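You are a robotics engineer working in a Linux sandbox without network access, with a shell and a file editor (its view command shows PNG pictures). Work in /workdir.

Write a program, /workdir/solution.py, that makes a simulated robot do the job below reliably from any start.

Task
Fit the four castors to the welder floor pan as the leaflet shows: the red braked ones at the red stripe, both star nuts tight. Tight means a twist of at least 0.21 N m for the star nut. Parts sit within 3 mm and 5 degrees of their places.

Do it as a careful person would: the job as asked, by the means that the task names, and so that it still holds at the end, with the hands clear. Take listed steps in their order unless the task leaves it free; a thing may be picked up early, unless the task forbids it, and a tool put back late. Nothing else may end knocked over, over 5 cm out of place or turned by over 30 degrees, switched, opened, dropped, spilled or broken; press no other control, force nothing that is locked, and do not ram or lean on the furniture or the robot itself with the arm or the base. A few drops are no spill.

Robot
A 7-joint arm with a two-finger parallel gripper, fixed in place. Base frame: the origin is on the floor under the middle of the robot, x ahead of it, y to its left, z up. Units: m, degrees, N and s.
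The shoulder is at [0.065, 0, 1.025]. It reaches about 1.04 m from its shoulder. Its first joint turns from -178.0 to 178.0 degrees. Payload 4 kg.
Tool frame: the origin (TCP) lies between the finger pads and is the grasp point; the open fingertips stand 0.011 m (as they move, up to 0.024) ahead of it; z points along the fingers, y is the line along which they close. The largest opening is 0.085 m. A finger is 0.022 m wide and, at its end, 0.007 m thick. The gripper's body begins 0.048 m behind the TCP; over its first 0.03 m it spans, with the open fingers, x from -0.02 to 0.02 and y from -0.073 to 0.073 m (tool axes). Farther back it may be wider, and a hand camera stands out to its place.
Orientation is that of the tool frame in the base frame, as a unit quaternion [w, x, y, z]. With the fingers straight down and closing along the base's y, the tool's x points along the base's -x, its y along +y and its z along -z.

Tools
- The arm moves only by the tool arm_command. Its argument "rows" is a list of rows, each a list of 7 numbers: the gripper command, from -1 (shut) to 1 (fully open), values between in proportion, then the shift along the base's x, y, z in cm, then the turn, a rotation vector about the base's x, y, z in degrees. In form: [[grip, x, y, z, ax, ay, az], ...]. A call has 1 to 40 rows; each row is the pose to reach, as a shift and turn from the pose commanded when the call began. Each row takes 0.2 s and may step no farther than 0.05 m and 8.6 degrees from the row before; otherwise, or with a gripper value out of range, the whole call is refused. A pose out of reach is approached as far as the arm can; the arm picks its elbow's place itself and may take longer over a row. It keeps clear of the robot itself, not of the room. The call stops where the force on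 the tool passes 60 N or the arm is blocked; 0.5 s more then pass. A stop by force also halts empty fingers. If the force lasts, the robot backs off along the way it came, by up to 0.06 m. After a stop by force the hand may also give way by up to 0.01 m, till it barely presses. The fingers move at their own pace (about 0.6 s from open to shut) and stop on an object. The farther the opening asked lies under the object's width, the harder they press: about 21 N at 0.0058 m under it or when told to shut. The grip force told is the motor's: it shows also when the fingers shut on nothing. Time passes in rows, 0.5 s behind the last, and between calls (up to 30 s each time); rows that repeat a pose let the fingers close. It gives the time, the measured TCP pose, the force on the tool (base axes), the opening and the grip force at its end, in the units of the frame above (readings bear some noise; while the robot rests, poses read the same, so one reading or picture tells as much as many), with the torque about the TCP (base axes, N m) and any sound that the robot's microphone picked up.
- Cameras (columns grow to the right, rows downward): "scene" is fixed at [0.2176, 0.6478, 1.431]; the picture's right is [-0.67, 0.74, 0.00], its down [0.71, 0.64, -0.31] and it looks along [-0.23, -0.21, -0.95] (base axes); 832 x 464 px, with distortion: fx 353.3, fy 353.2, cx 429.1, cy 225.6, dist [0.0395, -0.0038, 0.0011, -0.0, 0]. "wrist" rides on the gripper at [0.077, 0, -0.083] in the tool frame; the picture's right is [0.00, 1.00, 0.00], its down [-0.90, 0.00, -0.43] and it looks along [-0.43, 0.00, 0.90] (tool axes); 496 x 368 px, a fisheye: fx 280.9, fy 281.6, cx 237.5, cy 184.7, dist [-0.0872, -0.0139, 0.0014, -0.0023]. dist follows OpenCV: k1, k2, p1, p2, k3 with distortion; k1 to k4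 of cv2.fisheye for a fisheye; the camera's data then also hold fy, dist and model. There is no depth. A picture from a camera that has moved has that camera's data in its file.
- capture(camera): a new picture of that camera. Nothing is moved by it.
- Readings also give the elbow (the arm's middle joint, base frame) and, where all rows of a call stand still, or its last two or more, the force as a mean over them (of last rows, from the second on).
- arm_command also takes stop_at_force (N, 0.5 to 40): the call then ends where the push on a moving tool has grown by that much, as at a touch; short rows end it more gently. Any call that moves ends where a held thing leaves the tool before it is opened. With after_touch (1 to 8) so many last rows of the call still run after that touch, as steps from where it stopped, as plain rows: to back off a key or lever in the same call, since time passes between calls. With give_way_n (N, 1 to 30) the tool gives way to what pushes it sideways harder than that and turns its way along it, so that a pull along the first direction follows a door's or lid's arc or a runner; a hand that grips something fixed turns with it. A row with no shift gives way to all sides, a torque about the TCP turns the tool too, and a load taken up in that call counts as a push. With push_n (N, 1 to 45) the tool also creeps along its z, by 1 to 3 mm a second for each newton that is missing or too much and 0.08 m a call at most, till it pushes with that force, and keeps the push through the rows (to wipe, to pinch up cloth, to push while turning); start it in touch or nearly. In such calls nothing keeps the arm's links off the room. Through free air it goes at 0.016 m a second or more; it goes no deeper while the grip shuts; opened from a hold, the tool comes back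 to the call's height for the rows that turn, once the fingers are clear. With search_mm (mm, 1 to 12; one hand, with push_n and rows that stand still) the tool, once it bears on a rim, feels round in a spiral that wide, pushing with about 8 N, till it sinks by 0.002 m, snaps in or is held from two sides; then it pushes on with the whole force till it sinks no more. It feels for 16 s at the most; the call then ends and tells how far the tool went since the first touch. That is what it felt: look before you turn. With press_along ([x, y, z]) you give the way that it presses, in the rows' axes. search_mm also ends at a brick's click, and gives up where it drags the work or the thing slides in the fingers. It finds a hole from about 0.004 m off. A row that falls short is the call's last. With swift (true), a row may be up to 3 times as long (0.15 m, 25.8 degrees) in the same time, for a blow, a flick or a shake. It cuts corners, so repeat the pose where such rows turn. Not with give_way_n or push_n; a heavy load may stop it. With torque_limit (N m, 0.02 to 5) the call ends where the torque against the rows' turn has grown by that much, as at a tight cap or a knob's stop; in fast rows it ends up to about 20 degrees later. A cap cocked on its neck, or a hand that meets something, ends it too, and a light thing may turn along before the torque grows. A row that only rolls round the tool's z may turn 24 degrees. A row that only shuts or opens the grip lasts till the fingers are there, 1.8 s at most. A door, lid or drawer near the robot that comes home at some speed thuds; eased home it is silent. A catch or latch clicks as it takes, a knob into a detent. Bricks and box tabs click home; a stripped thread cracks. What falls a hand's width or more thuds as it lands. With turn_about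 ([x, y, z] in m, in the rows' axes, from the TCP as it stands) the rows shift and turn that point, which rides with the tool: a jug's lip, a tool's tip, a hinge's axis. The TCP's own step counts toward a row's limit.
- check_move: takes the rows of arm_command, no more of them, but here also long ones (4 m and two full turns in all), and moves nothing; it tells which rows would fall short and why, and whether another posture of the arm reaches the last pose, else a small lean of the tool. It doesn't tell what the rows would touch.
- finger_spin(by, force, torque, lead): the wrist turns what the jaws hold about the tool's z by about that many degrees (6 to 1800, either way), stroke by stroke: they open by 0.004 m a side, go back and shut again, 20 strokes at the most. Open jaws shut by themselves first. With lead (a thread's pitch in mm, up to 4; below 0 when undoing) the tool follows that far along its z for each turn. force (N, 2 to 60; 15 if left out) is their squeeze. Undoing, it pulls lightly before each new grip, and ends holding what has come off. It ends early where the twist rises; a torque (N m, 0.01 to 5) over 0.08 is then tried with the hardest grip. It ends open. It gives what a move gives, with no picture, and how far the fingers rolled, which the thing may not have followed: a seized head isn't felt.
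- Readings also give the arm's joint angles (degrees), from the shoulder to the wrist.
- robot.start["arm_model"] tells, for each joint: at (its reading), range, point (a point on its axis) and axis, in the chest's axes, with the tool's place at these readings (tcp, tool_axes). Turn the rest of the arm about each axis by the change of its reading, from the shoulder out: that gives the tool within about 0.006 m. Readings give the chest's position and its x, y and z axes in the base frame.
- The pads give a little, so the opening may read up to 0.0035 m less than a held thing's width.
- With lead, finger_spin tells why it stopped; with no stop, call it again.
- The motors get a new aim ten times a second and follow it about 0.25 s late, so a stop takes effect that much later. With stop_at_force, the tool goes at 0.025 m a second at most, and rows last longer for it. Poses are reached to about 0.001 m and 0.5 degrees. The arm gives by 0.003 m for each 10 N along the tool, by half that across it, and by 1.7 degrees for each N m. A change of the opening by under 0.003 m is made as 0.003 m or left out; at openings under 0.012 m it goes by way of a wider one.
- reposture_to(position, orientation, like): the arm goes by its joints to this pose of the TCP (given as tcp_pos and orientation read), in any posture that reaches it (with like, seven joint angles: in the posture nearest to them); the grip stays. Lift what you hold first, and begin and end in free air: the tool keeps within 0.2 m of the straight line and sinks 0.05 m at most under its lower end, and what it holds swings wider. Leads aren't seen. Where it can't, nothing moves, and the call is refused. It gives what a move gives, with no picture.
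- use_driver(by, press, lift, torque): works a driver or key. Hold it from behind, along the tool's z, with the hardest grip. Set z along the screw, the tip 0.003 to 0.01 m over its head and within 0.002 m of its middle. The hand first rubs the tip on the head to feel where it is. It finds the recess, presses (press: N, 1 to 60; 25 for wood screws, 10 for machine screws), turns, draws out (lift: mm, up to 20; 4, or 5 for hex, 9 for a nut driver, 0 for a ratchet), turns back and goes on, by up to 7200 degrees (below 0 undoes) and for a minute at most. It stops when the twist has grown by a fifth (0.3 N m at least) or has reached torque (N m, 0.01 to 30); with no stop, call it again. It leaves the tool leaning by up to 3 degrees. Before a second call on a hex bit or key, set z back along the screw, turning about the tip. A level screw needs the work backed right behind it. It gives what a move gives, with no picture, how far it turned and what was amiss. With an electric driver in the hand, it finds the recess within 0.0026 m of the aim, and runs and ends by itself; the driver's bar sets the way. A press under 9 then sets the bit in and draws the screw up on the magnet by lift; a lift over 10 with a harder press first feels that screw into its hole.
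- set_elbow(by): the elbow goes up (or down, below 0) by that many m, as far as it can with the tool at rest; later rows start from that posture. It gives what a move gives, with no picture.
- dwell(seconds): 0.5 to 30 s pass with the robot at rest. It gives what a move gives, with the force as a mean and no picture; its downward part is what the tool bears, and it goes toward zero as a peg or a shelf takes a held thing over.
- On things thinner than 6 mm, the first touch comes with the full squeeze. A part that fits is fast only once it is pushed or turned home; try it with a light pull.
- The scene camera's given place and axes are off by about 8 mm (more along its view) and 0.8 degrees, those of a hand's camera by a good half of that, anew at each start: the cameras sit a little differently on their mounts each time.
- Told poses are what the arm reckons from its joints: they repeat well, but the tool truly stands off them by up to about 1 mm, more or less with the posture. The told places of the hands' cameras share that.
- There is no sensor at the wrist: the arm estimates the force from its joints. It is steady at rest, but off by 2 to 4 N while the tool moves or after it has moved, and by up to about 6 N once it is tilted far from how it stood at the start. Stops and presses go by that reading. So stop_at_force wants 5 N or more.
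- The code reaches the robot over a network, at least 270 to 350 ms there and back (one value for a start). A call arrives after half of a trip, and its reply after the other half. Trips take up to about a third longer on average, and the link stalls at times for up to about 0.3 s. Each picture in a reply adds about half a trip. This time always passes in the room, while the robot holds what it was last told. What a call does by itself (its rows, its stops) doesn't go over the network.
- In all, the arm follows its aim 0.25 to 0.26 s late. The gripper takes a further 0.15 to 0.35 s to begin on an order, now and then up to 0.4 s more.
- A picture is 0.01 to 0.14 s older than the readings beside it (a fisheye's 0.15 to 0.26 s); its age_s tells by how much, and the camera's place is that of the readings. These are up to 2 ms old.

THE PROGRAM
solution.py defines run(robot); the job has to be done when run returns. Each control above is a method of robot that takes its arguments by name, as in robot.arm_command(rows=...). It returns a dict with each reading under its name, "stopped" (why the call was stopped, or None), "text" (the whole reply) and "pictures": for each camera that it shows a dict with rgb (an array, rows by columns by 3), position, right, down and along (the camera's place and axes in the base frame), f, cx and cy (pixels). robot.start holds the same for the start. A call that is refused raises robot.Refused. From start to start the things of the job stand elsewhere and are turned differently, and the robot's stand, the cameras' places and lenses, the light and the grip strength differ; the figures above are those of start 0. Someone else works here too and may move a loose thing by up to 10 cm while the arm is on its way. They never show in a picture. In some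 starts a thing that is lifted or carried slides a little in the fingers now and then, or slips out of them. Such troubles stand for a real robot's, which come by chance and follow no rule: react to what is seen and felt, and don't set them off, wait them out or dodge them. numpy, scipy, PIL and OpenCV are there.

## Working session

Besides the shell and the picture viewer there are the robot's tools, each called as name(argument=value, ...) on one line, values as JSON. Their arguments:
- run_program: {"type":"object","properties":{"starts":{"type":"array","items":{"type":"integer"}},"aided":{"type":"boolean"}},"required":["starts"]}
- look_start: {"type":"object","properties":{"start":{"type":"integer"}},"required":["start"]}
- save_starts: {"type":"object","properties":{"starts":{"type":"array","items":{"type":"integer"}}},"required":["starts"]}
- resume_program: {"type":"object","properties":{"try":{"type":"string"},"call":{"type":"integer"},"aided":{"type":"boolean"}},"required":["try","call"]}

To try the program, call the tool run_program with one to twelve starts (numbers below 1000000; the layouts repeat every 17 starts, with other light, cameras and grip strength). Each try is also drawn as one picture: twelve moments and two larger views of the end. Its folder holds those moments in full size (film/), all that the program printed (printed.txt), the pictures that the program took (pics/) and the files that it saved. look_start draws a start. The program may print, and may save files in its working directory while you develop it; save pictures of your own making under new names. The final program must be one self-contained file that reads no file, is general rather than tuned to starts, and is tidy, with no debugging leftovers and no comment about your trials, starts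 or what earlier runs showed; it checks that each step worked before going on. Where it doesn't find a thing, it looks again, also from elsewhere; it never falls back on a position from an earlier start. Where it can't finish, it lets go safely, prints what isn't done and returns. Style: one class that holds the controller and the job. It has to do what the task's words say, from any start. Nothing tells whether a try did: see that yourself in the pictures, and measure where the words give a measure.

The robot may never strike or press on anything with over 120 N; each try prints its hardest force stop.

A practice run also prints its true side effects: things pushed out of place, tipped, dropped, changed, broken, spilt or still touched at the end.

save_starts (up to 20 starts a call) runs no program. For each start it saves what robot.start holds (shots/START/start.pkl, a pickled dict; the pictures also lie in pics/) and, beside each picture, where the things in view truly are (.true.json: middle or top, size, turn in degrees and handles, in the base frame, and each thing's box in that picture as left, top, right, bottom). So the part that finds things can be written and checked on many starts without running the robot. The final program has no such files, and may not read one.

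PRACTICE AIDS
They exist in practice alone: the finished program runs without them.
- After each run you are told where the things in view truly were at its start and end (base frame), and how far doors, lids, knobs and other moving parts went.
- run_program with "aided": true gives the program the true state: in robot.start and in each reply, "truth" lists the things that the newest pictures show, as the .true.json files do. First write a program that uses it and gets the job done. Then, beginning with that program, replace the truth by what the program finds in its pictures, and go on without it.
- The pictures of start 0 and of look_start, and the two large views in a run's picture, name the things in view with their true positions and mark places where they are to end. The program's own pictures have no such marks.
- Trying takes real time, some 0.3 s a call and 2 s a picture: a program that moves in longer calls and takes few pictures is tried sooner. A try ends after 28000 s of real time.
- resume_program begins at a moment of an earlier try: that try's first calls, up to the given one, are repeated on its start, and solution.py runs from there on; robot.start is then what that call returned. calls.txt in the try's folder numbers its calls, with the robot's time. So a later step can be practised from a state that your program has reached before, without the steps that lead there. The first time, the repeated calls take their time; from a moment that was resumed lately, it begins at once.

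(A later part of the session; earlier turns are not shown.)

run_program(starts=[30,32,31,33], aided=true)

```text
start 30: the program ran to its end; ended at 300 s after 157 calls; force stops 0; side effects: none; picture: runs/017_start30/film.png
truly, at the start (base frame, m): welder floor pan middle [0.399, 0.557, 0.756], turned -48.0 degrees; braked castor middle [0.519, 0.277, 0.732], turned -17.0 degrees; braked castor middle [0.188, 0.602, 0.732], turned 142.0 degrees; clamp bar middle [0.083, 0.63, 0.739], turned -155.0 degrees; wide washer middle [0.236, 0.427, 0.746], turned -37.0 degrees; plain castor middle [0.234, 0.717, 0.732], turned -23.0 degrees; plain castor middle [0.669, 0.506, 0.732], turned -23.0 degrees; clamp bar middle [0.429, 0.19, 0.739], turned 81.0 degrees; wide washer middle [0.282, 0.392, 0.746], turned -37.0 degrees; star nut middle [0.158, 0.49, 0.736], turned -52.0 degrees; star nut middle [0.426, 0.344, 0.736], turned -155.0 degrees; braked castor wheel middle [0.532, 0.273, 0.771], turned to -0.0 degrees (shut 0.0, open 360.0); braked castor fork middle [0.523, 0.276, 0.752], turned to 0.0 degrees (shut 0.0, open 360.0); braked castor pedal middle [0.551, 0.267, 0.742], turned to -0.0 degrees (shut 0.0, open 24.0); plain castor wheel middle [0.682, 0.5, 0.771], turned to -0.0 degrees (shut 0.0, open 360.0); plain castor fork middle [0.673, 0.504, 0.752], turned to 0.0 degrees (shut 0.0, open 360.0)
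truly, at the end (base frame, m): welder floor pan middle [0.399, 0.557, 0.756], turned -48.0 degrees; braked castor middle [0.419, 0.526, 0.752], turned 23.0 degrees; braked castor middle [0.38, 0.656, 0.758], turned 39.0 degrees; clamp bar middle [0.083, 0.63, 0.739], turned -155.0 degrees; wide washer middle [0.236, 0.427, 0.746], turned -37.0 degrees; plain castor middle [0.366, 0.509, 0.754], turned -111.0 degrees; plain castor middle [0.626, 0.32, 0.754], turned 2.0 degrees; clamp bar middle [0.429, 0.19, 0.739], turned 81.0 degrees; wide washer middle [0.282, 0.392, 0.746], turned -37.0 degrees; star nut middle [0.158, 0.49, 0.736], turned -52.0 degrees; star nut middle [0.426, 0.344, 0.736], turned -155.0 degrees; plain castor wheel middle [0.361, 0.494, 0.792], turned to -1.2 degrees (shut 0.0, open 360.0); plain castor fork middle [0.364, 0.503, 0.773], turned to 0.3 degrees (shut 0.0, open 360.0); braked castor wheel middle [0.431, 0.532, 0.791], turned to 6.8 degrees (shut 0.0, open 360.0); washer rest middle [0.259, 0.409, 0.737], turned -37.0 degrees; braked castor fork middle [0.423, 0.528, 0.772], turned to 2.3 degrees (shut 0.0, open 360.0)
truly, parts that move: braked castor wheel turns from 0 (shut) to 360 (open) degrees: -0 at the start, -0 to 6.8 on the way, 6.8 at the end; braked castor fork turns from 0 (shut) to 360 (open) degrees: 0 at the start, -0.4 to 3.5 on the way, 2.3 at the end; braked castor pedal turns from 0 (shut) to 24 (open) degrees: -0 at the start, -0 to -0 on the way, -0 at the end; plain castor wheel turns from 0 (shut) to 360 (open) degrees: -0 at the start, -1.2 to 101.9 on the way, -1.2 at the end; plain castor fork turns from 0 (shut) to 360 (open) degrees: 0 at the start, -0.1 to 0.3 on the way, 0.3 at the end; braked castor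 wheel turns from 0 (shut) to 360 (open) degrees: -0 at the start, -0 to -0 on the way, -0 at the end; braked castor fork turns from 0 (shut) to 360 (open) degrees: 0 at the start, 0 to 0 on the way, 0 at the end; braked castor wheel turns from 0 (shut) to 360 (open) degrees: -0 at the start, -0 to -0 on the way, -0 at the end

start 32: the program ran to its end; ended at 264 s after 138 calls; force stops 0; side effects: none; picture: runs/017_start32/film.png
truly, at the start (base frame, m): welder floor pan middle [0.354, 0.534, 0.756], turned -46.0 degrees; braked castor middle [0.489, 0.307, 0.732], turned 21.0 degrees; braked castor middle [0.206, 0.771, 0.732], turned 153.0 degrees; clamp bar middle [0.103, 0.621, 0.739], turned -80.0 degrees; wide washer middle [0.243, 0.403, 0.746], turned -62.0 degrees; plain castor middle [0.29, 0.814, 0.732], turned 140.0 degrees; plain castor middle [0.535, 0.416, 0.732], turned -168.0 degrees; clamp bar middle [0.456, 0.233, 0.739], turned 41.0 degrees; wide washer middle [0.27, 0.352, 0.746], turned -62.0 degrees; star nut middle [0.101, 0.501, 0.736], turned -123.0 degrees; star nut middle [0.363, 0.282, 0.736], turned -27.0 degrees; braked castor wheel middle [0.502, 0.312, 0.771], turned to -0.0 degrees (shut 0.0, open 360.0); braked castor fork middle [0.494, 0.309, 0.752], turned to 0.0 degrees (shut 0.0, open 360.0); braked castor pedal middle [0.521, 0.319, 0.742], turned to -0.0 degrees (shut 0.0, open 24.0); plain castor wheel middle [0.521, 0.413, 0.771], turned to -0.0 degrees (shut 0.0, open 360.0); plain castor fork middle [0.53, 0.415, 0.752], turned to 0.0 degrees (shut 0.0, open 360.0)
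truly, at the end (base frame, m): welder floor pan middle [0.354, 0.534, 0.756], turned -46.0 degrees; braked castor middle [0.43, 0.28, 0.754], turned -156.0 degrees; braked castor middle [0.314, 0.624, 0.757], turned 166.0 degrees; clamp bar middle [0.103, 0.621, 0.739], turned -80.0 degrees; wide washer middle [0.241, 0.403, 0.746], turned -65.0 degrees; plain castor middle [0.665, 0.478, 0.755], turned -148.0 degrees; plain castor middle [0.338, 0.393, 0.754], turned -133.0 degrees; clamp bar middle [0.456, 0.233, 0.739], turned 42.0 degrees; wide washer middle [0.267, 0.351, 0.746], turned -65.0 degrees; star nut middle [0.101, 0.501, 0.736], turned -123.0 degrees; star nut middle [0.362, 0.283, 0.736], turned -28.0 degrees; plain castor fork middle [0.651, 0.491, 0.751], turned to -13.5 degrees (shut 0.0, open 360.0); plain castor wheel middle [0.634, 0.502, 0.746], turned to 15.4 degrees (shut 0.0, open 360.0); braked castor pedal middle [0.412, 0.272, 0.783], turned to 0.4 degrees (shut 0.0, open 24.0); braked castor fork middle [0.412, 0.272, 0.753], turned to -1.5 degrees (shut 0.0, open 360.0); castor base leaflet middle [0.64, 0.664, 0.863], turned -41.0 degrees
truly, parts that move: braked castor wheel turns from 0 (shut) to 360 (open) degrees: -0 at the start, -56.6 to 15.5 on the way, -56.6 at the end; braked castor fork turns from 0 (shut) to 360 (open) degrees: 0 at the start, -1.5 to 6.5 on the way, -1.5 at the end; braked castor pedal turns from 0 (shut) to 24 (open) degrees: -0 at the start, -0 to 0.4 on the way, 0.4 at the end; plain castor wheel turns from 0 (shut) to 360 (open) degrees: -0 at the start, -0.2 to 77 on the way, 15.4 at the end; plain castor fork turns from 0 (shut) to 360 (open) degrees: 0 at the start, -13.5 to 0.5 on the way, -13.5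 at the end; braked castor wheel turns from 0 (shut) to 360 (open) degrees: -0 at the start, -0 to -0 on the way, -0 at the end; braked castor wheel turns from 0 (shut) to 360 (open) degrees: -0 at the start, -0 to -0 on the way, -0 at the end; plain castor fork turns from 0 (shut) to 360 (open) degrees: 0.1 at the start, 0.1 to 0.1 on the way, 0.1 at the end

start 31: the program ran to its end; ended at 753 s after 452 calls; force stops 0; side effects: pan washer2 on the floor; picture: runs/017_start31/film.png
truly, at the start (base frame, m): welder floor pan middle [0.318, 0.459, 0.756], turned 47.0 degrees; braked castor middle [0.381, 0.278, 0.732], turned -49.0 degrees; braked castor middle [0.099, 0.533, 0.732], turned -77.0 degrees; clamp bar middle [0.175, 0.702, 0.739], turned 59.0 degrees; wide washer middle [0.203, 0.317, 0.746], turned -49.0 degrees; plain castor middle [0.176, 0.59, 0.732], turned 29.0 degrees; plain castor middle [0.498, 0.203, 0.732], turned 21.0 degrees; clamp bar middle [0.507, 0.338, 0.739], turned 140.0 degrees; wide washer middle [0.241, 0.273, 0.746], turned -49.0 degrees; star nut middle [0.131, 0.391, 0.736], turned 145.0 degrees; star nut middle [0.303, 0.23, 0.736], turned 77.0 degrees; braked castor wheel middle [0.102, 0.519, 0.771], turned to -0.0 degrees (shut 0.0, open 360.0); plain castor wheel middle [0.188, 0.597, 0.771], turned to -0.0 degrees (shut 0.0, open 360.0); braked castor pedal middle [0.106, 0.5, 0.742], turned to -0.0 degrees (shut 0.0, open 24.0); plain castor fork middle [0.18, 0.593, 0.752], turned to 0.0 degrees (shut 0.0, open 360.0); braked castor fork middle [0.1, 0.528, 0.752], turned to 0.0 degrees (shut 0.0, open 360.0)
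truly, at the end (base frame, m): welder floor pan middle [0.318, 0.459, 0.756], turned 47.0 degrees; braked castor middle [0.209, 0.439, 0.752], turned 137.0 degrees; braked castor middle [0.305, 0.348, 0.752], turned -43.0 degrees; clamp bar middle [0.254, 0.615, 0.739], turned 57.0 degrees; plain castor middle [0.342, 0.549, 0.773], turned 146.0 degrees; plain castor middle [0.428, 0.48, 0.752], turned -43.0 degrees; clamp bar middle [0.275, 0.406, 0.762], turned -140.0 degrees; star nut middle [0.222, 0.391, 0.756], turned 49.0 degrees; star nut middle [0.274, 0.327, 0.757], turned 84.0 degrees; plain castor fork middle [0.354, 0.54, 0.787], turned to 10.3 degrees (shut 0.0, open 360.0); plain castor wheel middle [0.363, 0.531, 0.803], turned to 29.6 degrees (shut 0.0, open 360.0); braked castor wheel middle [0.199, 0.448, 0.791], turned to -0.1 degrees (shut 0.0, open 360.0); braked castor pedal middle [0.184, 0.463, 0.762], turned to -0.0 degrees (shut 0.0, open 24.0); braked castor fork middle [0.205, 0.442, 0.772], turned to -1.1 degrees (shut 0.0, open 360.0); plain castor fork middle [0.432, 0.477, 0.772], turned to -0.1 degrees (shut 0.0, open 360.0); plain castor wheel middle [0.438, 0.471, 0.791], turned to -1.3 degrees (shut 0.0, open 360.0)
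truly, parts that move: braked castor wheel turns from 0 (shut) to 360 (open) degrees: -0 at the start, -72.2 to -0 on the way, -0.1 at the end; plain castor wheel turns from 0 (shut) to 360 (open) degrees: -0 at the start, -1.3 to 29.6 on the way, 29.6 at the end; braked castor pedal turns from 0 (shut) to 24 (open) degrees: -0 at the start, -0 to -0 on the way, -0 at the end; plain castor fork turns from 0 (shut) to 360 (open) degrees: 0 at the start, -0.6 to 10.3 on the way, 10.3 at the end; braked castor fork turns from 0 (shut) to 360 (open) degrees: 0 at the start, -1.1 to 0.2 on the way, -1.1 at the end; braked castor wheel turns from 0 (shut) to 360 (open) degrees: -0 at the start, -0 to -0 on the way, -0 at the end; braked castor wheel turns from 0 (shut) to 360 (open) degrees: -0 at the start, -0 to -0 on the way, -0 at the end; braked castor wheel turns from 0 (shut) to 360 (open) degrees: 0 at the start, 0 to 0 on the way, 0 at the end

start 33: the program ran to its end; ended at 728 s after 425 calls; force stops 0; side effects: none; picture: runs/017_start33/film.png
truly, at the start (base frame, m): welder floor pan middle [0.404, 0.449, 0.756], turned 43.0 degrees; braked castor middle [0.432, 0.25, 0.732], turned 164.0 degrees; braked castor middle [0.215, 0.597, 0.732], turned -118.0 degrees; clamp bar middle [0.053, 0.538, 0.739], turned 64.0 degrees; wide washer middle [0.168, 0.411, 0.746], turned -31.0 degrees; plain castor middle [0.257, 0.732, 0.732], turned -131.0 degrees; plain castor middle [0.609, 0.363, 0.732], turned -164.0 degrees; clamp bar middle [0.497, 0.164, 0.739], turned -75.0 degrees; wide washer middle [0.218, 0.382, 0.746], turned -31.0 degrees; star nut middle [0.082, 0.419, 0.736], turned 68.0 degrees; star nut middle [0.285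, 0.169, 0.736], turned -149.0 degrees; braked castor wheel middle [0.418, 0.253, 0.771], turned to -0.0 degrees (shut 0.0, open 360.0); braked castor pedal middle [0.399, 0.259, 0.742], turned to -0.0 degrees (shut 0.0, open 24.0); braked castor fork middle [0.427, 0.251, 0.752], turned to 0.0 degrees (shut 0.0, open 360.0); washer rest middle [0.193, 0.397, 0.737], turned -31.0 degrees; braked castor wheel middle [0.208, 0.585, 0.771], turned to -0.0 degrees (shut 0.0, open 360.0)
truly, at the end (base frame, m): welder floor pan middle [0.404, 0.449, 0.756], turned 43.0 degrees; braked castor middle [0.293, 0.435, 0.752], turned 133.0 degrees; braked castor middle [0.384, 0.339, 0.752], turned -46.0 degrees; clamp bar middle [0.277, 0.333, 0.739], turned -161.0 degrees; wide washer middle [0.167, 0.412, 0.746], turned -32.0 degrees; plain castor middle [0.424, 0.559, 0.752], turned 133.0 degrees; plain castor middle [0.515, 0.463, 0.752], turned -46.0 degrees; clamp bar middle [0.469, 0.476, 0.762], turned -148.0 degrees; wide washer middle [0.309, 0.385, 0.751], turned 21.0 degrees; star nut middle [0.314, 0.393, 0.759], turned -2.0 degrees; star nut middle [0.306, 0.34, 0.744], turned 133.0 degrees; braked castor wheel middle [0.394, 0.329, 0.791], turned to -0.1 degrees (shut 0.0, open 360.0); braked castor fork middle [0.388, 0.335, 0.772], turned to -0.0 degrees (shut 0.0, open 360.0); braked castor wheel middle [0.284, 0.445, 0.791], turned to -14.0 degrees (shut 0.0, open 360.0); braked castor fork middle [0.29, 0.439, 0.772], turned to -0.7 degrees (shut 0.0, open 360.0); braked castor pedal middle [0.408, 0.314, 0.762], turned to -0.0 degrees (shut 0.0, open 24.0)
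truly, parts that move: braked castor wheel turns from 0 (shut) to 360 (open) degrees: -0 at the start, -0 to -0 on the way, -0 at the end; braked castor pedal turns from 0 (shut) to 24 (open) degrees: -0 at the start, -0 to -0 on the way, -0 at the end; braked castor fork turns from 0 (shut) to 360 (open) degrees: 0 at the start, -0.7 to 0.2 on the way, -0 at the end; braked castor wheel turns from 0 (shut) to 360 (open) degrees: -0 at the start, -0 to -0 on the way, -0 at the end; plain castor wheel turns from 0 (shut) to 360 (open) degrees: -0 at the start, -0.2 to 0.1 on the way, 0.1 at the end; braked castor wheel turns from 0 (shut) to 360 (open) degrees: -0 at the start, -0.1 to -0 on the way, -0.1 at the end; plain castor fork turns from 0 (shut) to 360 (open) degrees: 0 at the start, -0.9 to 1.1 on the way, -0.8 at the end; braked castor wheel turns from 0 (shut) to 360 (open) degrees: -0 at the start, -0 to -0 on the way, -0 at the end
```

```bash
cd /workdir && ls src tmp runs | head -120 && wc -l src/*.py && cat build.sh && grep DROP runs/017_*/log.txt | cut -c1-260
```

```text
runs:
002_start1
003_start2
005_start12
006_start12
007_start0
007_start1
007_start10
007_start11
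007_start2
007_start3
007_start4
007_start5
007_start6
007_start7
007_start8
007_start9
008_start1
009_start1
010_start1
011_start12
011_start3
011_start9
012_start1
013_start12
014_start13
014_start14
014_start15
014_start16
014_start17
014_start19
014_start20
014_start21
015_start13
016_start13
017_start30
017_start31
017_start32
017_start33

src:
a_head.py
b_ctrl.py
c_job.py
z_dev.py
z_exp.py

tmp:
a.png
b.png
c.png
cal.py
col.py
d.png
ed.py
hand.py
lay.py
lay2.py
m.png
m1.png
meas.py
mont.py
o1.txt
o2.txt
off.py
s_a.png
s_b.png
s_c.png
show.py
src_v1
t1.py
t10.py
t11.py
t12.py
t13.py
t14.py
t15.py
t16.py
t17.py
t18.py
t2.py
t3.py
t4.py
t5.py
t6.py
t7.py
t8.py
t9.py
w_a.png
x12.npy
z0.png
  551 src/a_head.py
  226 src/b_ctrl.py
  490 src/c_job.py
   59 src/z_dev.py
  106 src/z_exp.py
 1432 total
cd /workdir && (cat src/a_head.py src/b_ctrl.py src/c_job.py src/${1:-z_dev}.py) > solution.py && python -c "import solution"
runs/017_start30/log.txt:DROP 1 braked off 86 foot 20 tilt 0 in pan [36. -6.]
runs/017_start30/log.txt:DROP 2 plain  off 56 foot 20 tilt 3 in pan [ 13. -57.]
runs/017_start30/log.txt:DROP 3 braked off 15 foot 20 tilt 12 in pan [-87.  52.]
runs/017_start30/log.txt:DROP 4 plain  off 104 foot 0 tilt 69 in pan [328.  10.]
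runs/017_start31/log.txt:DROP 1 clamp  off 60 foot 0 tilt 0 in pan [  28. -199.]
runs/017_start31/log.txt:DROP 2 washer off 21 foot 20 tilt 0 in pan [69. -2.]
runs/017_start31/log.txt:DROP 3 star n off 68 foot 18 tilt 8 in pan [-126.  -57.]
runs/017_start31/log.txt:DROP 4 clamp  off 23 foot 20 tilt 4 in pan [-67.  -4.]
runs/017_start31/log.txt:DROP 5 washer off 181 foot 20 tilt 0 in pan [69. -2.]
runs/017_start31/log.txt:DROP 6 star n off 66 foot 0 tilt 0 in pan [-154.   65.]
runs/017_start31/log.txt:DROP 7 clamp  off 66 foot 0 tilt 0 in pan [ 84. 156.]
runs/017_start31/log.txt:DROP 8 star n off 34 foot 20 tilt 180 in pan [-114.   24.]
runs/017_start31/log.txt:DROP 9 clamp  off 101 foot 0 tilt 0 in pan [ 72. 153.]
runs/017_start32/log.txt:DROP 1 braked off 183 foot -1 tilt 108 in pan [ 236. -121.]
runs/017_start32/log.txt:DROP 2 plain  off 44 foot 0 tilt 69 in pan [  91. -109.]
runs/017_start32/log.txt:DROP 3 braked off 81 foot 20 tilt 7 in pan [-92.  34.]
runs/017_start32/log.txt:DROP 4 plain  off 172 foot 0 tilt 98 in pan [256. 185.]
runs/017_start33/log.txt:DROP 1 clamp  off 77 foot 0 tilt 0 in pan [-145.  155.]
runs/017_start33/log.txt:DROP 2 washer off 28 foot 20 tilt 0 in pan [-111.   18.]
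runs/017_start33/log.txt:DROP 3 star n off 25 foot 22 tilt 0 in pan [-103.   21.]
runs/017_start33/log.txt:DROP 4 clamp  off 35 foot 19 tilt 18 in pan [ 67. -25.]
runs/017_start33/log.txt:DROP 5 star n off 136 foot 0 tilt 0 in pan [-222.  -32.]
runs/017_start33/log.txt:DROP 6 clamp  off 103 foot 0 tilt 0 in pan [-199.    4.]
runs/017_start33/log.txt:DROP 7 star n off 58 foot -4 tilt 90 in pan [-145.  -12.]
runs/017_start33/log.txt:DROP 8 clamp  off 54 foot 0 tilt 0 in pan [-171.    3.]
```

```bash
cd /workdir && cat src/a_head.py src/b_ctrl.py
```

```text
"""Fits four castors to the welder floor pan, in the order of the leaflet.

Braked castors (at the red stripe), plain castors, clamp bars, washers, star nuts.
Things are found by matching solid models to colour maps and measured by fitting their
edges in the wrist camera, whose mount is first calibrated on the pan's markings.
Lengths are in m (shapes of parts in mm), angles in degrees, poses are 4 x 4 matrices.
"""
import itertools
from types import SimpleNamespace

import cv2
import numpy as np
from scipy import ndimage
from scipy.optimize import least_squares
from scipy.spatial.transform import Rotation

MM = 0.001
UP = np.array([0.0, 0.0, 1.0])

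SHOULDER = np.array([0.065, 0.0, 1.025])
HAND_LENGTH = 0.3095                    # wrist centre to TCP
WRIST_RANGE = (0.265, 0.722)            # usable distance of the wrist from the shoulder
CAMERA_IN_TOOL = np.array([0.077, 0.0, -0.083])
CAMERA_AXES = Rotation.from_euler("zy", [90, -25.5], degrees=True).as_matrix().T
FULL_OPENING = 0.085
BENCH_GUESS = 0.73                      # replaced by the measured height
CELL = 0.005                            # of the bench map, which spans the arm's reach
MAP_HALF = 1.1

PAN_TOP, STUD_TOP = 0.020, 0.053        # above the pan's foot
STUD_X, SEAT_Y = 0.090, 0.066           # the stripe is at the pan's -x end
PLATE, BOSS, WASHER, NUT = 0.0025, 0.017, 0.002, 0.013
REST_TOP, REST_SPAN = 0.015, 0.029
PIN = 0.006
PITCH, THREAD = 0.00125, 0.0075         # of the studs; a nut runs down by the thread's length

CASTORS = ("braked castor", "plain castor")
ORDER = CASTORS + ("clamp bar", "washer", "star nut")
WIDTHS = {"clamp bar": 0.026, "washer": 0.024, "star nut": 0.0275}
PLAY = 0.016                            # extra opening with which the fingers pass a part
NUT_PLAY = 0.012                        # the same between two strokes on a nut
HOVER = 0.055                           # height over a grasp from which the part is measured
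TURN_STEP = 7.5                         # the most that the hand turns in a row
SWEEP = 45                              # of a stroke on a nut; longer ones drag the pan along
TIGHT = 0.21                            # N m
BAR_DRAG = 2.0                          # tightening drags a bar round by about this much
CRUISE = 0.10                           # least height over the bench of all that travels
MOST_SETBACKS = 12


# ---------------------------------------------------------------- geometry

def frame(position=(0, 0, 0), yaw=0.0, pitch=0.0, roll=0.0):
    pose = np.eye(4)
    pose[:3, :3] = Rotation.from_euler("ZYX", [yaw, pitch, roll], degrees=True).as_matrix()
    pose[:3, 3] = position
    return pose


def tool_frame(position, heading, lean=0.0):
    """Fingers down, camera behind the heading; lean tips the wrist towards the heading."""
    return frame(position, heading, 180.0 + lean)


def shifted(pose, by):
    return frame(by) @ pose


def place(pose, points):
    return points @ pose[:3, :3].T + pose[:3, 3]


def yaw_of(pose):
    return np.degrees(np.arctan2(-pose[0, 1], pose[1, 1]))


def lean_of(tool):
    return np.degrees(np.arctan2(tool[2, 0], -tool[2, 2]))


def tilt_of(pose):
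    return np.degrees(np.arccos(np.clip(pose[2, 2], -1, 1)))


def wrap(angle, period=360.0):
    return (angle + period / 2) % period - period / 2


def direction(angle):
    return np.array([np.cos(np.radians(angle)), np.sin(np.radians(angle)), 0.0])


def azimuth(position):
    return np.degrees(np.arctan2(position[1] - SHOULDER[1], position[0] - SHOULDER[0]))


def radius(position):
    return np.hypot(position[0] - SHOULDER[0], position[1] - SHOULDER[1])


def apart(one, other):
    return np.linalg.norm(one[:2, 3] - other[:2, 3])


def ramp(value, zero, one):
    return np.clip((value - zero) / (one - zero), 0, 1)


def fingertip(opening):
    """How far the fingertips stand ahead of the TCP."""
    return 0.057 * np.sqrt(1 - (opening / 0.114 - 0.103) ** 2) - 0.0327


# ---------------------------------------------------------------- shapes (given in mm)

def box(xs, ys, zs):
    return np.array(list(itertools.product(xs, ys, zs)), float) * MM


def lattice(xs, ys, zs, step=8):
    return box(*(np.linspace(a, b, int(np.ceil((b - a) / step)) + 1) for a, b in (xs, ys, zs)))


def drum(size, zs, x=0, y=0):
    turn = np.radians(np.arange(0, 360, 18))
    return np.array([(x + size * np.cos(a), y + size * np.sin(a), z) for a in turn for z in zs]) * MM


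def axle_drum(size, ys):
    return drum(size, ys, 14, 41)[:, [0, 2, 1]]


def rim(size, zs, x=0, y=0, inward=False, count=32):
    """Edge samples round a circle: x, y, outward normal, lower and upper height."""
    turn = np.arange(count) * 2 * np.pi / count
    sign = -1 if inward else 1
    return np.array([((x + size * np.cos(a)) * MM, (y + size * np.sin(a)) * MM,
                      sign * np.cos(a), sign * np.sin(a), zs[0] * MM, zs[1] * MM) for a in turn])


def border(xs, ys, zs, step, corner):
    """Edge samples along a rectangle, without its corners."""
    def along(a, b):
        count = max(1, int((b - a - 2 * corner) / step))
        return a + corner + (np.arange(count) + 0.5) * (b - a - 2 * corner) / count
    rows = [(x, y, 0, n) for y, n in zip(ys, (-1, 1)) for x in along(*xs)]
    rows += [(x, y, n, 0) for x, n in zip(xs, (-1, 1)) for y in along(*ys)]
    return np.array([(x * MM, y * MM, nx, ny, zs[0] * MM, zs[1] * MM) for x, y, nx, ny in rows])


def castor_model(body, tyre, pedal):
    """x runs along the trail, from the middle of the plate's underside."""
    corners = list(itertools.product((-20, 20), repeat=2))
    plate = np.vstack([drum(5, (0, PLATE / MM), x, y) for x, y in corners])
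    pieces = [(body, plate), (body, drum(18, (3, 11)))]
    pieces += [(body, box((20, 48), (-9.5, 9.5), (10, 13)))] * pedal
    legs = [np.vstack([box((-12, 14), ys, (11,)), axle_drum(7, ys)]) for ys in ((-14, -11), (11, 14))]
    pieces += [("any", leg) for leg in legs]
    pieces += [(tyre, np.vstack([axle_drum(23.5, (-10, 10)), axle_drum(25, (-4, 4))]))]
    for side, leg in zip((-1, 1), legs):
        pieces += [("any", axle_drum(15, (10 * side,)), (0, side, 0)), ("any", leg, (0, side, 0))]
    edges = [border((-25, 25), (-25, 25), (0, PLATE / MM), 1.2, 5)]
    edges += [rim(3, (0, PLATE / MM), x, y, inward=True, count=14) for x, y in corners]
    edges += [rim(5, (0, PLATE / MM), x, y, count=24)[[k + 2, k + 3, k + 4]]
              for (x, y), k in zip(corners, (12, 6, 18, 0))]
    return SimpleNamespace(pieces=pieces, edges=np.vstack(edges), key=tyre, middle=0.035, key_z=0.048,
                           blob=0.018, period=360, height=0.066, screens=slice(1, None))


def all_models():
    stripe, slot_x = ((-57.95, -34.92), (-95.07, 95.07)), (-9.2, 46.48)
    slots = [(slot_x, (13.34 * k - 0.94, 13.34 * k + 3.62)) for k in range(-4, 5)]
    top = (PAN_TOP / MM,) * 2
    pan = SimpleNamespace(
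        pieces=[("grey", box((-130, 130), (-100, 100), (0, top[0]))), ("red", box(*stripe, top))]
        + [("any", box(slot_x, (-55, 58), top))]
        + [("any", drum(4, (top[0], STUD_TOP / MM), x)) for x in (-STUD_X / MM, STUD_X / MM)],
        edges=np.vstack([border((-130, 130), (-100, 100), (0, top[0]), 6, 3), border(*stripe, top, 4, 2)]
                        + [border(*slot, top, 7, 2) for slot in slots]),
        key="red", middle=PAN_TOP, key_z=PAN_TOP, blob=0.02, period=360, height=PAN_TOP, screens=slice(3, 5))
    bar = SimpleNamespace(
        pieces=[("yellow", box((-45.5, 45.5), (-11, 11), (0, 4))), ("yellow", drum(13, (0, 17))),
                ("dark", drum(3.6, (17,)))],
        edges=np.vstack([border((-45.5, 45.5), (-11, 11), (0, 4), 1.5, 1), rim(4.3, (17, 17), inward=True),
                         rim(13, (17, 17))]),
        key="yellow", middle=0.006, key_z=0.008, blob=0.022, period=180, height=BOSS, screens=slice(1, 2))
    rest = SimpleNamespace(
        pieces=[("wood", box((-50, 50), (-22, 22), (0, 5)))]
        + [("wood", box((x - 6, x + 6), (-22, 22), (5, 15))) for x in (-29, 29)]
        + [("any", drum(13, (16,), x)) for x in (-29, 29)],
        edges=border((-50, 50), (-22, 22), (0, 5), 2, 1),
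        key="wood", middle=0.006, key_z=0.006, blob=0.03, period=180, height=REST_TOP, screens=slice(0))
    washer = SimpleNamespace(
        pieces=[("grey", drum(12, (0, 2))), ("open", drum(3.8, (1,)))],
        edges=np.vstack([rim(12, (0, 2), count=64), rim(4.4, (0, 2), inward=True, count=24)]),
        key="grey", middle=0.001, key_z=0.002, blob=0.018, period=0, height=WASHER, screens=slice(0))
    nut = SimpleNamespace(
        pieces=[("dark", drum(13.4, (0, 13))), ("brass", drum(6.3, (13,))), ("any", drum(4.6, (13,)))],
        edges=np.vstack([rim(6.35, (13, 13), count=40), rim(4.1, (13, 13), inward=True, count=24)]),
        key="knob", middle=0.010, key_z=0.011, blob=0.022, period=0, height=NUT, screens=slice(0))
    return {"pan": pan, "braked castor": castor_model("grey", "red", True),
            "plain castor": castor_model("dark", "dark", False), "clamp bar": bar,
            "washer rest": rest, "washer": washer, "star nut": nut}


MODELS = all_models()


def hand_boxes(opening):
    """The hand as boxes (x, y and z ranges in the tool frame, mm), the finger pads first."""
    half, tip = opening / MM / 2, fingertip(opening) / MM
    boxes = []
    for side in (-1, 1):
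        boxes.insert(0, ((-11, 11), sorted((side * half, side * (half + 8))), (tip - 38, tip)))
        boxes.append(((-11, 11), sorted((side * half, side * (half + 15))), (tip - 40, tip - 18)))
        boxes.append(((-19, 19), sorted((side * half, side * (half + 33))), (-75, tip - 36)))
    return boxes + [((-20, 20), (-45, 45), (-78, -48))]


def hand_points(opening):
    upper = [((-58, 40), (-40, 40), (-115, -75)), ((62, 98), (-22, 22), (-105, -75)),
             ((-45, 80), (-45, 45), (-160, -125)), ((-65, 65), (-65, 65), (-370, -220))]
    return np.vstack([lattice(*b) for b in hand_boxes(opening)] + [lattice(*b, step=22) for b in upper])


# ---------------------------------------------------------------- pictures

def project(view, points):
    """Pixel places of points in the base frame."""
    seen = (points - view.position) @ view.axes.T
    x, y, z = seen[..., 0], seen[..., 1], seen[..., 2]
    k = view.dist
    if view.fisheye:
        r = np.hypot(x, y) + 1e-12
        angle = np.minimum(np.arctan2(r, z), 1.3)
        scale = angle * np.polyval([k[3], k[2], k[1], k[0], 1], angle ** 2) / r
        x, y = x * scale, y * scale
    else:
        x, y = np.clip(x / np.maximum(z, 1e-3), -2.2, 2.2), np.clip(y / np.maximum(z, 1e-3), -2.2, 2.2)
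        r2 = x * x + y * y
        scale = np.polyval([k[4], k[1], k[0], 1], r2)
        x, y = (x * scale + 2 * k[2] * x * y + k[3] * (r2 + 2 * x * x),
                y * scale + k[2] * (r2 + 2 * y * y) + 2 * k[3] * x * y)
    return np.stack([view.focal[0] * x + view.centre[0], view.focal[1] * y + view.centre[1]], -1)


def sample(image, pixels, how=cv2.INTER_LINEAR):
    pixels = pixels.astype(np.float32)
    return cv2.remap(image, pixels[..., 0], pixels[..., 1], how)


def remount(view, mount):
    """Sets the camera's place from its told place and the error of its mount."""
    view.position = view.told_position + mount[:3] @ view.told_axes
    view.axes = Rotation.from_rotvec(mount[3:]).as_matrix() @ view.told_axes


def clear_pixels(view):
    """1 where the picture shows the room, 0 at the hand and outside the lens."""
    clear = np.ones(view.rgb.shape[:2], np.uint8)
    if view.fisheye:
        rows, columns = np.indices(clear.shape)
        clear[np.hypot(columns - view.centre[0], rows - view.centre[1]) > 0.88 * view.focal[0]] = 0
        for ranges in hand_boxes(view.opening):
            pixels = project(view, place(view.tool, lattice(*ranges)))
            cv2.fillConvexPoly(clear, cv2.convexHull(np.rint(pixels).astype(np.int32)), 0)
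    return cv2.erode(clear, np.ones((5, 5), np.uint8), borderValue=0).astype(np.float32)


def bench_colour(rgb):
    """Log colour of the green bench, or None if too little of it shows."""
    r, g, b = np.moveaxis(np.log(cv2.blur(rgb, (3, 3)) + 4.0), -1, 0)
    green = (2 * g - r - b > 0.28) & (g - r > 0.15) & (g - b > -0.05) & (g > 3.7)
    return np.array([np.median(c[green]) for c in (r, g, b)]) if green.mean() > 0.02 else None


def colour_maps(rgb, bench):
    """How well each pixel fits each colour, 0 to 1, with the bench as the reference."""
    logs = np.log(cv2.GaussianBlur(rgb.astype(np.float32), (0, 0), 0.6) + 4) - np.float32(bench + [0.31, 0, 0.13])
    r, g, b = np.moveaxis(logs, -1, 0)
    green = ramp(g - r, 0.12, 0.2) * ramp(g - b, -0.03, 0.04) * ramp(g - b, 0.5, 0.35) * ramp(g, -1.0, -0.7)
    light = logs.max(-1) - cv2.blur(green * g, (61, 61)) / (cv2.blur(green, (61, 61)) + 0.02)
    dark = ramp(light, -0.3, -0.6) * (1 - green)
    red = ramp(r - g, 0.35, 0.65) * ramp(g - b, 0.7, 0.45)
    yellow = ramp(g - b, 0.45, 0.7) * ramp(r - g, 0.6, 0.4)
    grey = (1 - green) * ramp(light, -0.75, -0.45) * ramp(r - b, 0.25, 0.12)
    wood = ramp(r - b, 0.15, 0.27) * ramp(g - b, 0.6, 0.42) * ramp(r - g, 0.45, 0.3) * ramp(g - b, 0.05, 0.13)
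    brass = ramp(r - b, 0.1, 0.35) * ramp(r - g, 0.6, 0.4) * ramp(light, -0.9, -0.6)
    return {"green": green, "dark": dark * (1 - red), "red": red, "yellow": yellow, "grey": grey, "wood": wood,
            "brass": brass, "knob": np.maximum(dark * (1 - red), brass), "open": (1 - grey) * ramp(light, -1.2, -0.8)}


def level_grid(middle, z, cells, step):
    """Points of a level square; the first index runs along y, the second along x."""
    x, y = np.meshgrid(*[np.arange(-cells, cells + 1) * step] * 2)
    return np.stack([middle[0] + x, middle[1] + y, np.full_like(x, z)], -1)


def sharpness(view, points):
    """The weight of a view at these points: pixels per area of a level surface."""
    rays = view.position - points
    return view.focal[0] ** 2 * np.maximum(rays[..., 2], 0) / np.linalg.norm(rays, axis=-1) ** 3


def draw(view, model, pose, z, cells, step):
    """The model's pieces as the view would show them on a level grid round the pose."""
    canvas = np.zeros((2 * cells + 1,) * 2, np.uint8)
    for number, (_, points, *facing) in enumerate(model.pieces, 1):
        if facing and (pose[:3, :3] @ facing[0]) @ (view.position - pose[:3, 3]) < 0.015:
            continue
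        rays = place(pose, points) - view.position
        flat = view.position[:2] + rays[:, :2] * ((z - view.position[2]) / rays[:, 2:]) - pose[:2, 3]
        outline = cv2.convexHull(np.rint((flat / step + cells) * 16).astype(np.int32))
        cv2.fillConvexPoly(canvas, outline, number, shift=4)
    return canvas


def match(views, model, poses, span, step):
    """The best of the poses, each shifted by up to span, and how well it fits (up to 1)."""
    names = [piece[0] for piece in model.pieces]
    colours = sorted(set(names) - {"any"})
    slots = np.array([-1] + [colours.index(n) if n != "any" else -1 for n in names])
    middle, slack = poses[0][:3, 3], int(round(span / step))
< truncated lines 324-454 >
...n views]

        def errors(values):
            tried = nudged(pose, values * spread)
            pixels = np.concatenate([edge_errors(f, tried) for f in found]) / (0.3 * span)
            return np.r_[0.5 * np.sign(pixels) * np.sqrt(np.log1p(pixels ** 2)), values]
        change = least_squares(errors, change, diff_step=None, x_scale=1.0, max_nfev=25).x
    pose = nudged(pose, change * spread)
    agreeing = sum(len(set(f.numbers[np.abs(edge_errors(f, pose)) < 0.7 * f.weights])) for f in found)
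    return pose, agreeing / max(1, sum(f.shown for f in found)), agreeing


def make_view(picture, opening, mount, bench):
    """A picture with its camera's data, its colour maps and the tool pose that goes with it."""
    u, _, v = np.linalg.svd(np.array([picture["right"], picture["down"], picture["along"]], float))
    view = SimpleNamespace(
        rgb=picture["rgb"], tool=frame(picture["position"]), opening=opening, told_axes=u @ v,
        told_position=np.array(picture["position"], float), fisheye=picture.get("model") == "fisheye",
        focal=(picture["f"], picture.get("fy", picture["f"])), centre=(picture["cx"], picture["cy"]),
        dist=np.array(picture.get("dist", np.zeros(5)), float))
    view.tool[:3, :3] = view.told_axes.T @ CAMERA_AXES
    view.tool = view.tool @ frame(-CAMERA_IN_TOOL)
    remount(view, mount)
    view.clear = clear_pixels(view)
    view.maps = colour_maps(view.rgb, bench)
    r, g, b = np.moveaxis(np.sqrt((view.rgb + 4.0) / np.exp(bench)), -1, 0)
    view.tones = np.dstack([(r + g + b) / 3, 1.3 * (r - g), 1.3 * (b - g)]).astype(np.float32)
    return view


def bench_grid(z):
    return level_grid(SHOULDER, z, round(MAP_HALF / CELL), CELL)


def cells_of(points):
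    """Columns and rows of points in the bench map."""
    return np.rint((points[..., :2] - SHOULDER[:2] + MAP_HALF) / CELL).clip(0, 2 * MAP_HALF / CELL).astype(np.int32)


def at_cells(chart, points):
    cells = cells_of(points)
    return chart[cells[..., 1], cells[..., 0]]


def grown(chart, by):
    size = 2 * round(by / CELL) + 1
    return cv2.dilate(chart, cv2.getStructuringElement(cv2.MORPH_ELLIPSE, (size, size)))


def relief(pieces):
    """A bench map of the heights of the solids' tops; 0 where there is none."""
    chart = np.zeros((2 * round(MAP_HALF / CELL) + 1,) * 2, np.float32)
    for points in sorted((p for p in pieces if np.ptp(p[:, 2]) > 1e-6), key=lambda p: p[:, 2].max()):
        cv2.fillConvexPoly(chart, cv2.convexHull(cells_of(points)), float(points[:, 2].max()))
    return chart


def bench_plan(views, z):
    """Maps of the bench's top, of what lies past its ends and of its bare parts, and the way across it."""
    grid = bench_grid(z)
    green, yellow = (np.max([sample(v.maps[c] * v.clear, project(v, grid)) for v in views], 0) > 0.6
                     for c in ("green", "yellow"))
    solid = ndimage.binary_opening(green, iterations=2)
    labels = ndimage.label(ndimage.binary_dilation(solid, iterations=4))[0] * solid
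    spots = grid[labels == np.argmax(np.bincount(labels[solid]))] - SHOULDER

    def near_edge(angle):
        counts, depths = np.histogram(spots @ direction(angle), np.arange(0.05, 0.6, 0.002))
        steps = ndimage.gaussian_filter1d(counts.astype(float), 2.5, order=1)
        return steps.max(), depths[steps.argmax()], angle
    _, depth, angle = max(map(near_edge, np.arange(0.25, 360, 0.5)))
    across, along = direction(angle), direction(angle + 90)
    lengthwise, (first, last) = (grid - SHOULDER) @ along, np.percentile(spots @ along, [0.5, 99.5])
    ends = (lengthwise < first - 0.005) | (lengthwise > last + 0.005)
    top = ~ends & ((grid - SHOULDER) @ across > depth - 0.005)
    bare = ndimage.binary_opening(ndimage.binary_closing(solid | yellow), iterations=2)
    return top, ends, bare, across


def mosaic(views, colour, z):
    """A colour's map over the whole bench at height z, each view weighted by its sharpness."""
    grid = bench_grid(z)
    total, seen = 0.0, 1e-6
    for view in views:
        pixels = project(view, grid)
        weight = sample(view.clear, pixels) * sharpness(view, grid) ** 2
        total, seen = total + weight * sample(view.maps[colour], pixels), seen + weight
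    return grid, (total / seen).astype(np.float32)


def candidates(views, model, z, where, count, doubt=0.0):
    """Places where the model's key colour is densest, less the doubt about each."""
    grid, share = mosaic(views, model.key, z + model.key_z)
    size = model.blob / CELL
    dense = cv2.GaussianBlur(share, (0, 0), 0.4 * size) - 0.8 * cv2.GaussianBlur(share, (0, 0), 2.0 * size)
    peaks = (dense == ndimage.maximum_filter(dense, 7)) & (dense > 0.15) & where
    order = np.argsort((doubt - dense)[peaks])[:count]
    return [frame([x, y, z]) for x, y, _ in grid[peaks][order]]


# ---------------------------------------------------------------- the arm's reach

def wrist_of(tool):
    return tool[:3, 3] - HAND_LENGTH * tool[:3, 2]


def stretch(tool):
    return np.linalg.norm(wrist_of(tool) - SHOULDER)


def twist_of(tool):
    """About the last joint's angle: 0 with the camera on the far side of the hand."""
    return wrap(yaw_of(tool) - azimuth(wrist_of(tool)) + 180)


def drawn_in(tool, limit=0.69):
    """The pose, moved along the line from the shoulder until it is well within reach."""
    outward = direction(azimuth(tool[:3, 3]))
    for _ in range(80):
        if stretch(tool) > limit:
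            tool = shifted(tool, -0.005 * outward)
        elif stretch(tool) < WRIST_RANGE[0] + 0.03:
            tool = shifted(tool, 0.005 * outward)
    return tool


def aimed(point, distance, twist, lean):
    """A tool pose from which the wrist camera looks at the point."""
    tool = tool_frame(point, azimuth(point) + twist - 180, lean)
    return drawn_in(tool @ frame(-distance * CAMERA_AXES[2] - CAMERA_IN_TOOL))


def swung(tool, position):
    """The pose taken to another place with the twist of the wrist unchanged."""
    return tool_frame(position, yaw_of(tool) + azimuth(position) - azimuth(tool[:3, 3]), lean_of(tool))


def at_height(pose, z):
    return shifted(pose, (z - pose[2, 3]) * UP)


def grips(name, underneath):
    """Ways to hold a part that has this much room under it, the least leaning first.

    The hand leans only about the line of closing, so that the pads stay flat on the part.
    A castor is held by its fork; held by its tread it swings, which will do for fetching it."""
    for lean in sorted(range(-45, 46, 5), key=abs):
        for heading in range(0, 360, 90 if name in CASTORS else 15):
            square = heading % 180 == 0
            if name in CASTORS:
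                width, steady, cost = (0.030, True, 0) if square else (0.0497, False, 2)
                tool = tool_frame((0.008, 0, 0.0375) if square else (0.014, 0, 0.0445), heading, lean)
                tool = tool @ frame((0, 0, -0.0045))
            else:
                width, steady, cost = WIDTHS[name], True, 0.7 * (name == "clamp bar" and not square)
                lowest = {"clamp bar": 0.002 if square else 0.0055, "star nut": 0.002,
                          "washer": max(-0.006, 0.0004 - underneath)}[name]
                aside = 0.005 * np.clip(lean / 20, -1, 1)
                tool = tool_frame((0, 0, lowest + (0.011 - abs(aside)) * np.sin(np.radians(abs(lean)))), heading, lean)
                tool = tool @ frame((aside, 0, -fingertip(width)))
            yield SimpleNamespace(tool=tool, width=width, steady=steady, cost=cost + (lean / 25) ** 2 + abs(lean) / 25)


def seats(name):
    """Where the two parts of a kind belong, in the pan's frame."""
    if name in CASTORS:
        x = -STUD_X if name == "braked castor" else STUD_X
        return [frame((x, side * SEAT_Y, PAN_TOP), side * 90) for side in (-1, 1)]
    z = PAN_TOP + PLATE + {"clamp bar": 0, "washer": BOSS, "star nut": BOSS + WASHER}[name]
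    return [frame((side * STUD_X, 0, z), 90 + BAR_DRAG) for side in (-1, 1)]


def alike(name, pose):
    """Poses in which the part looks the same."""
    return turns_of(pose, np.arange(0, 360, MODELS[name].period or 15))


def turning_grip(lean):
    """The hold on a star nut that sits on its washer, with the nut in the middle of the pads."""
    slope = np.sin(np.radians(lean))
    return tool_frame((0, 0, 0.002 + 0.003 * slope), 0, lean) @ frame((0.004 * slope, 0, -fingertip(WIDTHS["star nut"])))


class CastorFitter:
    """The controller and the job. A step that does not work raises RuntimeError and is tried again."""

    def __init__(self, robot):
        self.robot = robot
        self.mount = np.zeros(6)                # error of the wrist camera's mount
        self.skew = np.zeros(3)                 # from the tool's told place to that which the camera's implies
        self.bench = BENCH_GUESS
        self.tints = {}
        self.pan = None
        self.calibrated = False
        self.loose, self.fitted, self.misses = [], [], []
        self.held = None
        self.on_rest = 2                        # washers
        self.top = self.bare = self.strange = None
        self.note(robot.start)
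        self.width = self.opening

    # ------------------------------------------------------------ moving

    def note(self, reply):
        self.reply = reply
        w, x, y, z = reply["orientation"]
        self.tool = frame(reply["tcp_pos"] + self.skew)
        self.tool[:3, :3] = Rotation.from_quat([x, y, z, w]).as_matrix()
        self.opening = reply["opening"]

    def send(self, poses, widths=None, **options):
        rows = []
        for pose, width in zip(poses, widths or itertools.repeat(self.width)):
            grip = np.clip(2 * width / FULL_OPENING - 1, -1, 1)
            turn = Rotation.from_matrix(pose[:3, :3] @ self.tool[:3, :3].T).as_rotvec(degrees=True)
            rows.append(np.r_[grip, 100 * (pose[:3, 3] - self.tool[:3, 3]), turn].tolist())
        self.note(self.robot.arm_command(rows=rows, **options))

    def turn_to(self, target):
        """The turn about the vertical that takes the hand to the target within the wrist's range."""
        joint = self.reply["joint angles"][6]
        now = joint + wrap(twist_of(self.tool) - joint)
        change = twist_of(target) - now
        if abs(wrap(change)) < 30:
            change = wrap(change)
        return change + wrap(azimuth(wrist_of(target)) - azimuth(wrist_of(self.tool)))

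    def line(self, target, turn, pace):
        start, lean = self.tool[:3, 3], lean_of(self.tool)
        shift, tip = target[:3, 3] - start, lean_of(target) - lean
        count = int(np.ceil(max(np.linalg.norm(shift) / pace, np.hypot(turn, tip) / TURN_STEP, 1)))
        return [tool_frame(start + shift * k, yaw_of(self.tool) + turn * k, lean + tip * k)
                for k in np.arange(1, count + 1) / count]

    def move(self, target, pace=0.04, rest=0, **options):
        """A straight move; pace is the step per row, rest the number of still rows at its end."""
        while True:
            turn = self.turn_to(target)
            poses = self.line(target, turn, pace)
            poses += [target] * rest
            count = 6 if np.hypot(turn, lean_of(target) - lean_of(self.tool)) > 7 * TURN_STEP else 40
            self.send(poses[:count], **options)
            aim = poses[:count][-1]
            if self.reply["stopped"] or np.linalg.norm(aim[:3, 3] - self.tool[:3, 3]) > 0.008:
                return False
            if abs(wrap(yaw_of(aim) - yaw_of(self.tool))) > 4:
                return False
            if count >= len(poses):
                return True
            self.raise_elbow()

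    def raise_elbow(self):
        """Long turns swing the elbow sideways, towards the wall; this brings it back up."""
        side = direction(azimuth(wrist_of(self.tool)) + 90)
        if abs((np.array(self.reply["elbow"]) - SHOULDER) @ side) > 0.06:
            self.note(self.robot.set_elbow(by=0.3))

    def settle(self, target, tolerance=0.00025):
        for _ in range(3):
            if np.linalg.norm(target[:3, 3] - self.tool[:3, 3]) < tolerance:
                break
            self.move(target, rest=1)

    def jaws(self, width):
        self.width = width
        self.send([self.tool])

    # ------------------------------------------------------------ looking

    def view_of(self, camera, picture):
        tint = bench_colour(picture["rgb"])
        if tint is not None or camera not in self.tints:
            self.tints[camera] = tint if tint is not None else np.log([80.0, 115.0, 100.0])
        mount = self.mount if camera == "wrist" else np.zeros(6)
        return make_view(picture, self.opening, mount, self.tints[camera])

    def look(self):
        reply = self.robot.capture(camera="wrist")
        view = self.view_of("wrist", reply["pictures"]["wrist"])
        self.skew = view.tool[:3, 3] - reply.get("tcp_pos", self.reply["tcp_pos"])
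        self.tool = view.tool
        return view

    def past_hand(self, view):
        """The view without the part that is held."""
        return without(view, solids(MODELS[self.held.name], view.tool @ self.held.hold)) if self.held else view

    def look_from(self, tool):
        self.move(tool, rest=1)
        self.raise_elbow()
        return self.past_hand(self.look())

    def spot_pan(self, views):
        distance = np.linalg.norm(bench_grid(0)[..., :2] - SHOULDER[:2], axis=-1)
        for guess in candidates(views, MODELS["pan"], self.bench, (distance > 0.25) & (distance < 0.95), 10):
            score, pose = recognise(best_views(views, guess[:3, 3], 2), MODELS["pan"], guess, 0.12)
            if score > 0.72:
                return pose
        return None

    def calibrate(self, views):
        """Finds the wrist camera's mounting error and the pan's pose from several views of the pan."""
        model, found = MODELS["pan"], []
        for view in views:
            score, pose = recognise([view], model, self.pan, 0.035)
            pose, share, _ = fit([view], model, pose, (5, 5, 8, 1, 1, 2), spans=(4, 3, 2, 1.5))
            if score > 0.6 and share > 0.6:
                found.append(find_edges(view, model, pose, 1.5))
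        if len(found) < 3:
            raise RuntimeError("the pan was not seen well enough to calibrate the camera")

        def errors(values):
            pose = frame(values[6:9], np.degrees(values[9]))
            for f in found:
                remount(f.view, values[:6])
            return np.concatenate([edge_errors(f, pose) for f in found] + [values[:6] / 0.01])
        values = np.r_[self.mount, self.pan[:3, 3], np.radians(yaw_of(self.pan))]
        for scale in (5.0, 0.5):
            values = least_squares(errors, values, loss="soft_l1", f_scale=scale, x_scale=1e-3).x
        self.mount, self.pan, self.bench = values[:6], frame(values[6:9], np.degrees(values[9])), values[8]
        for view in views:
            remount(view, self.mount)
            view.clear = clear_pixels(view)
```

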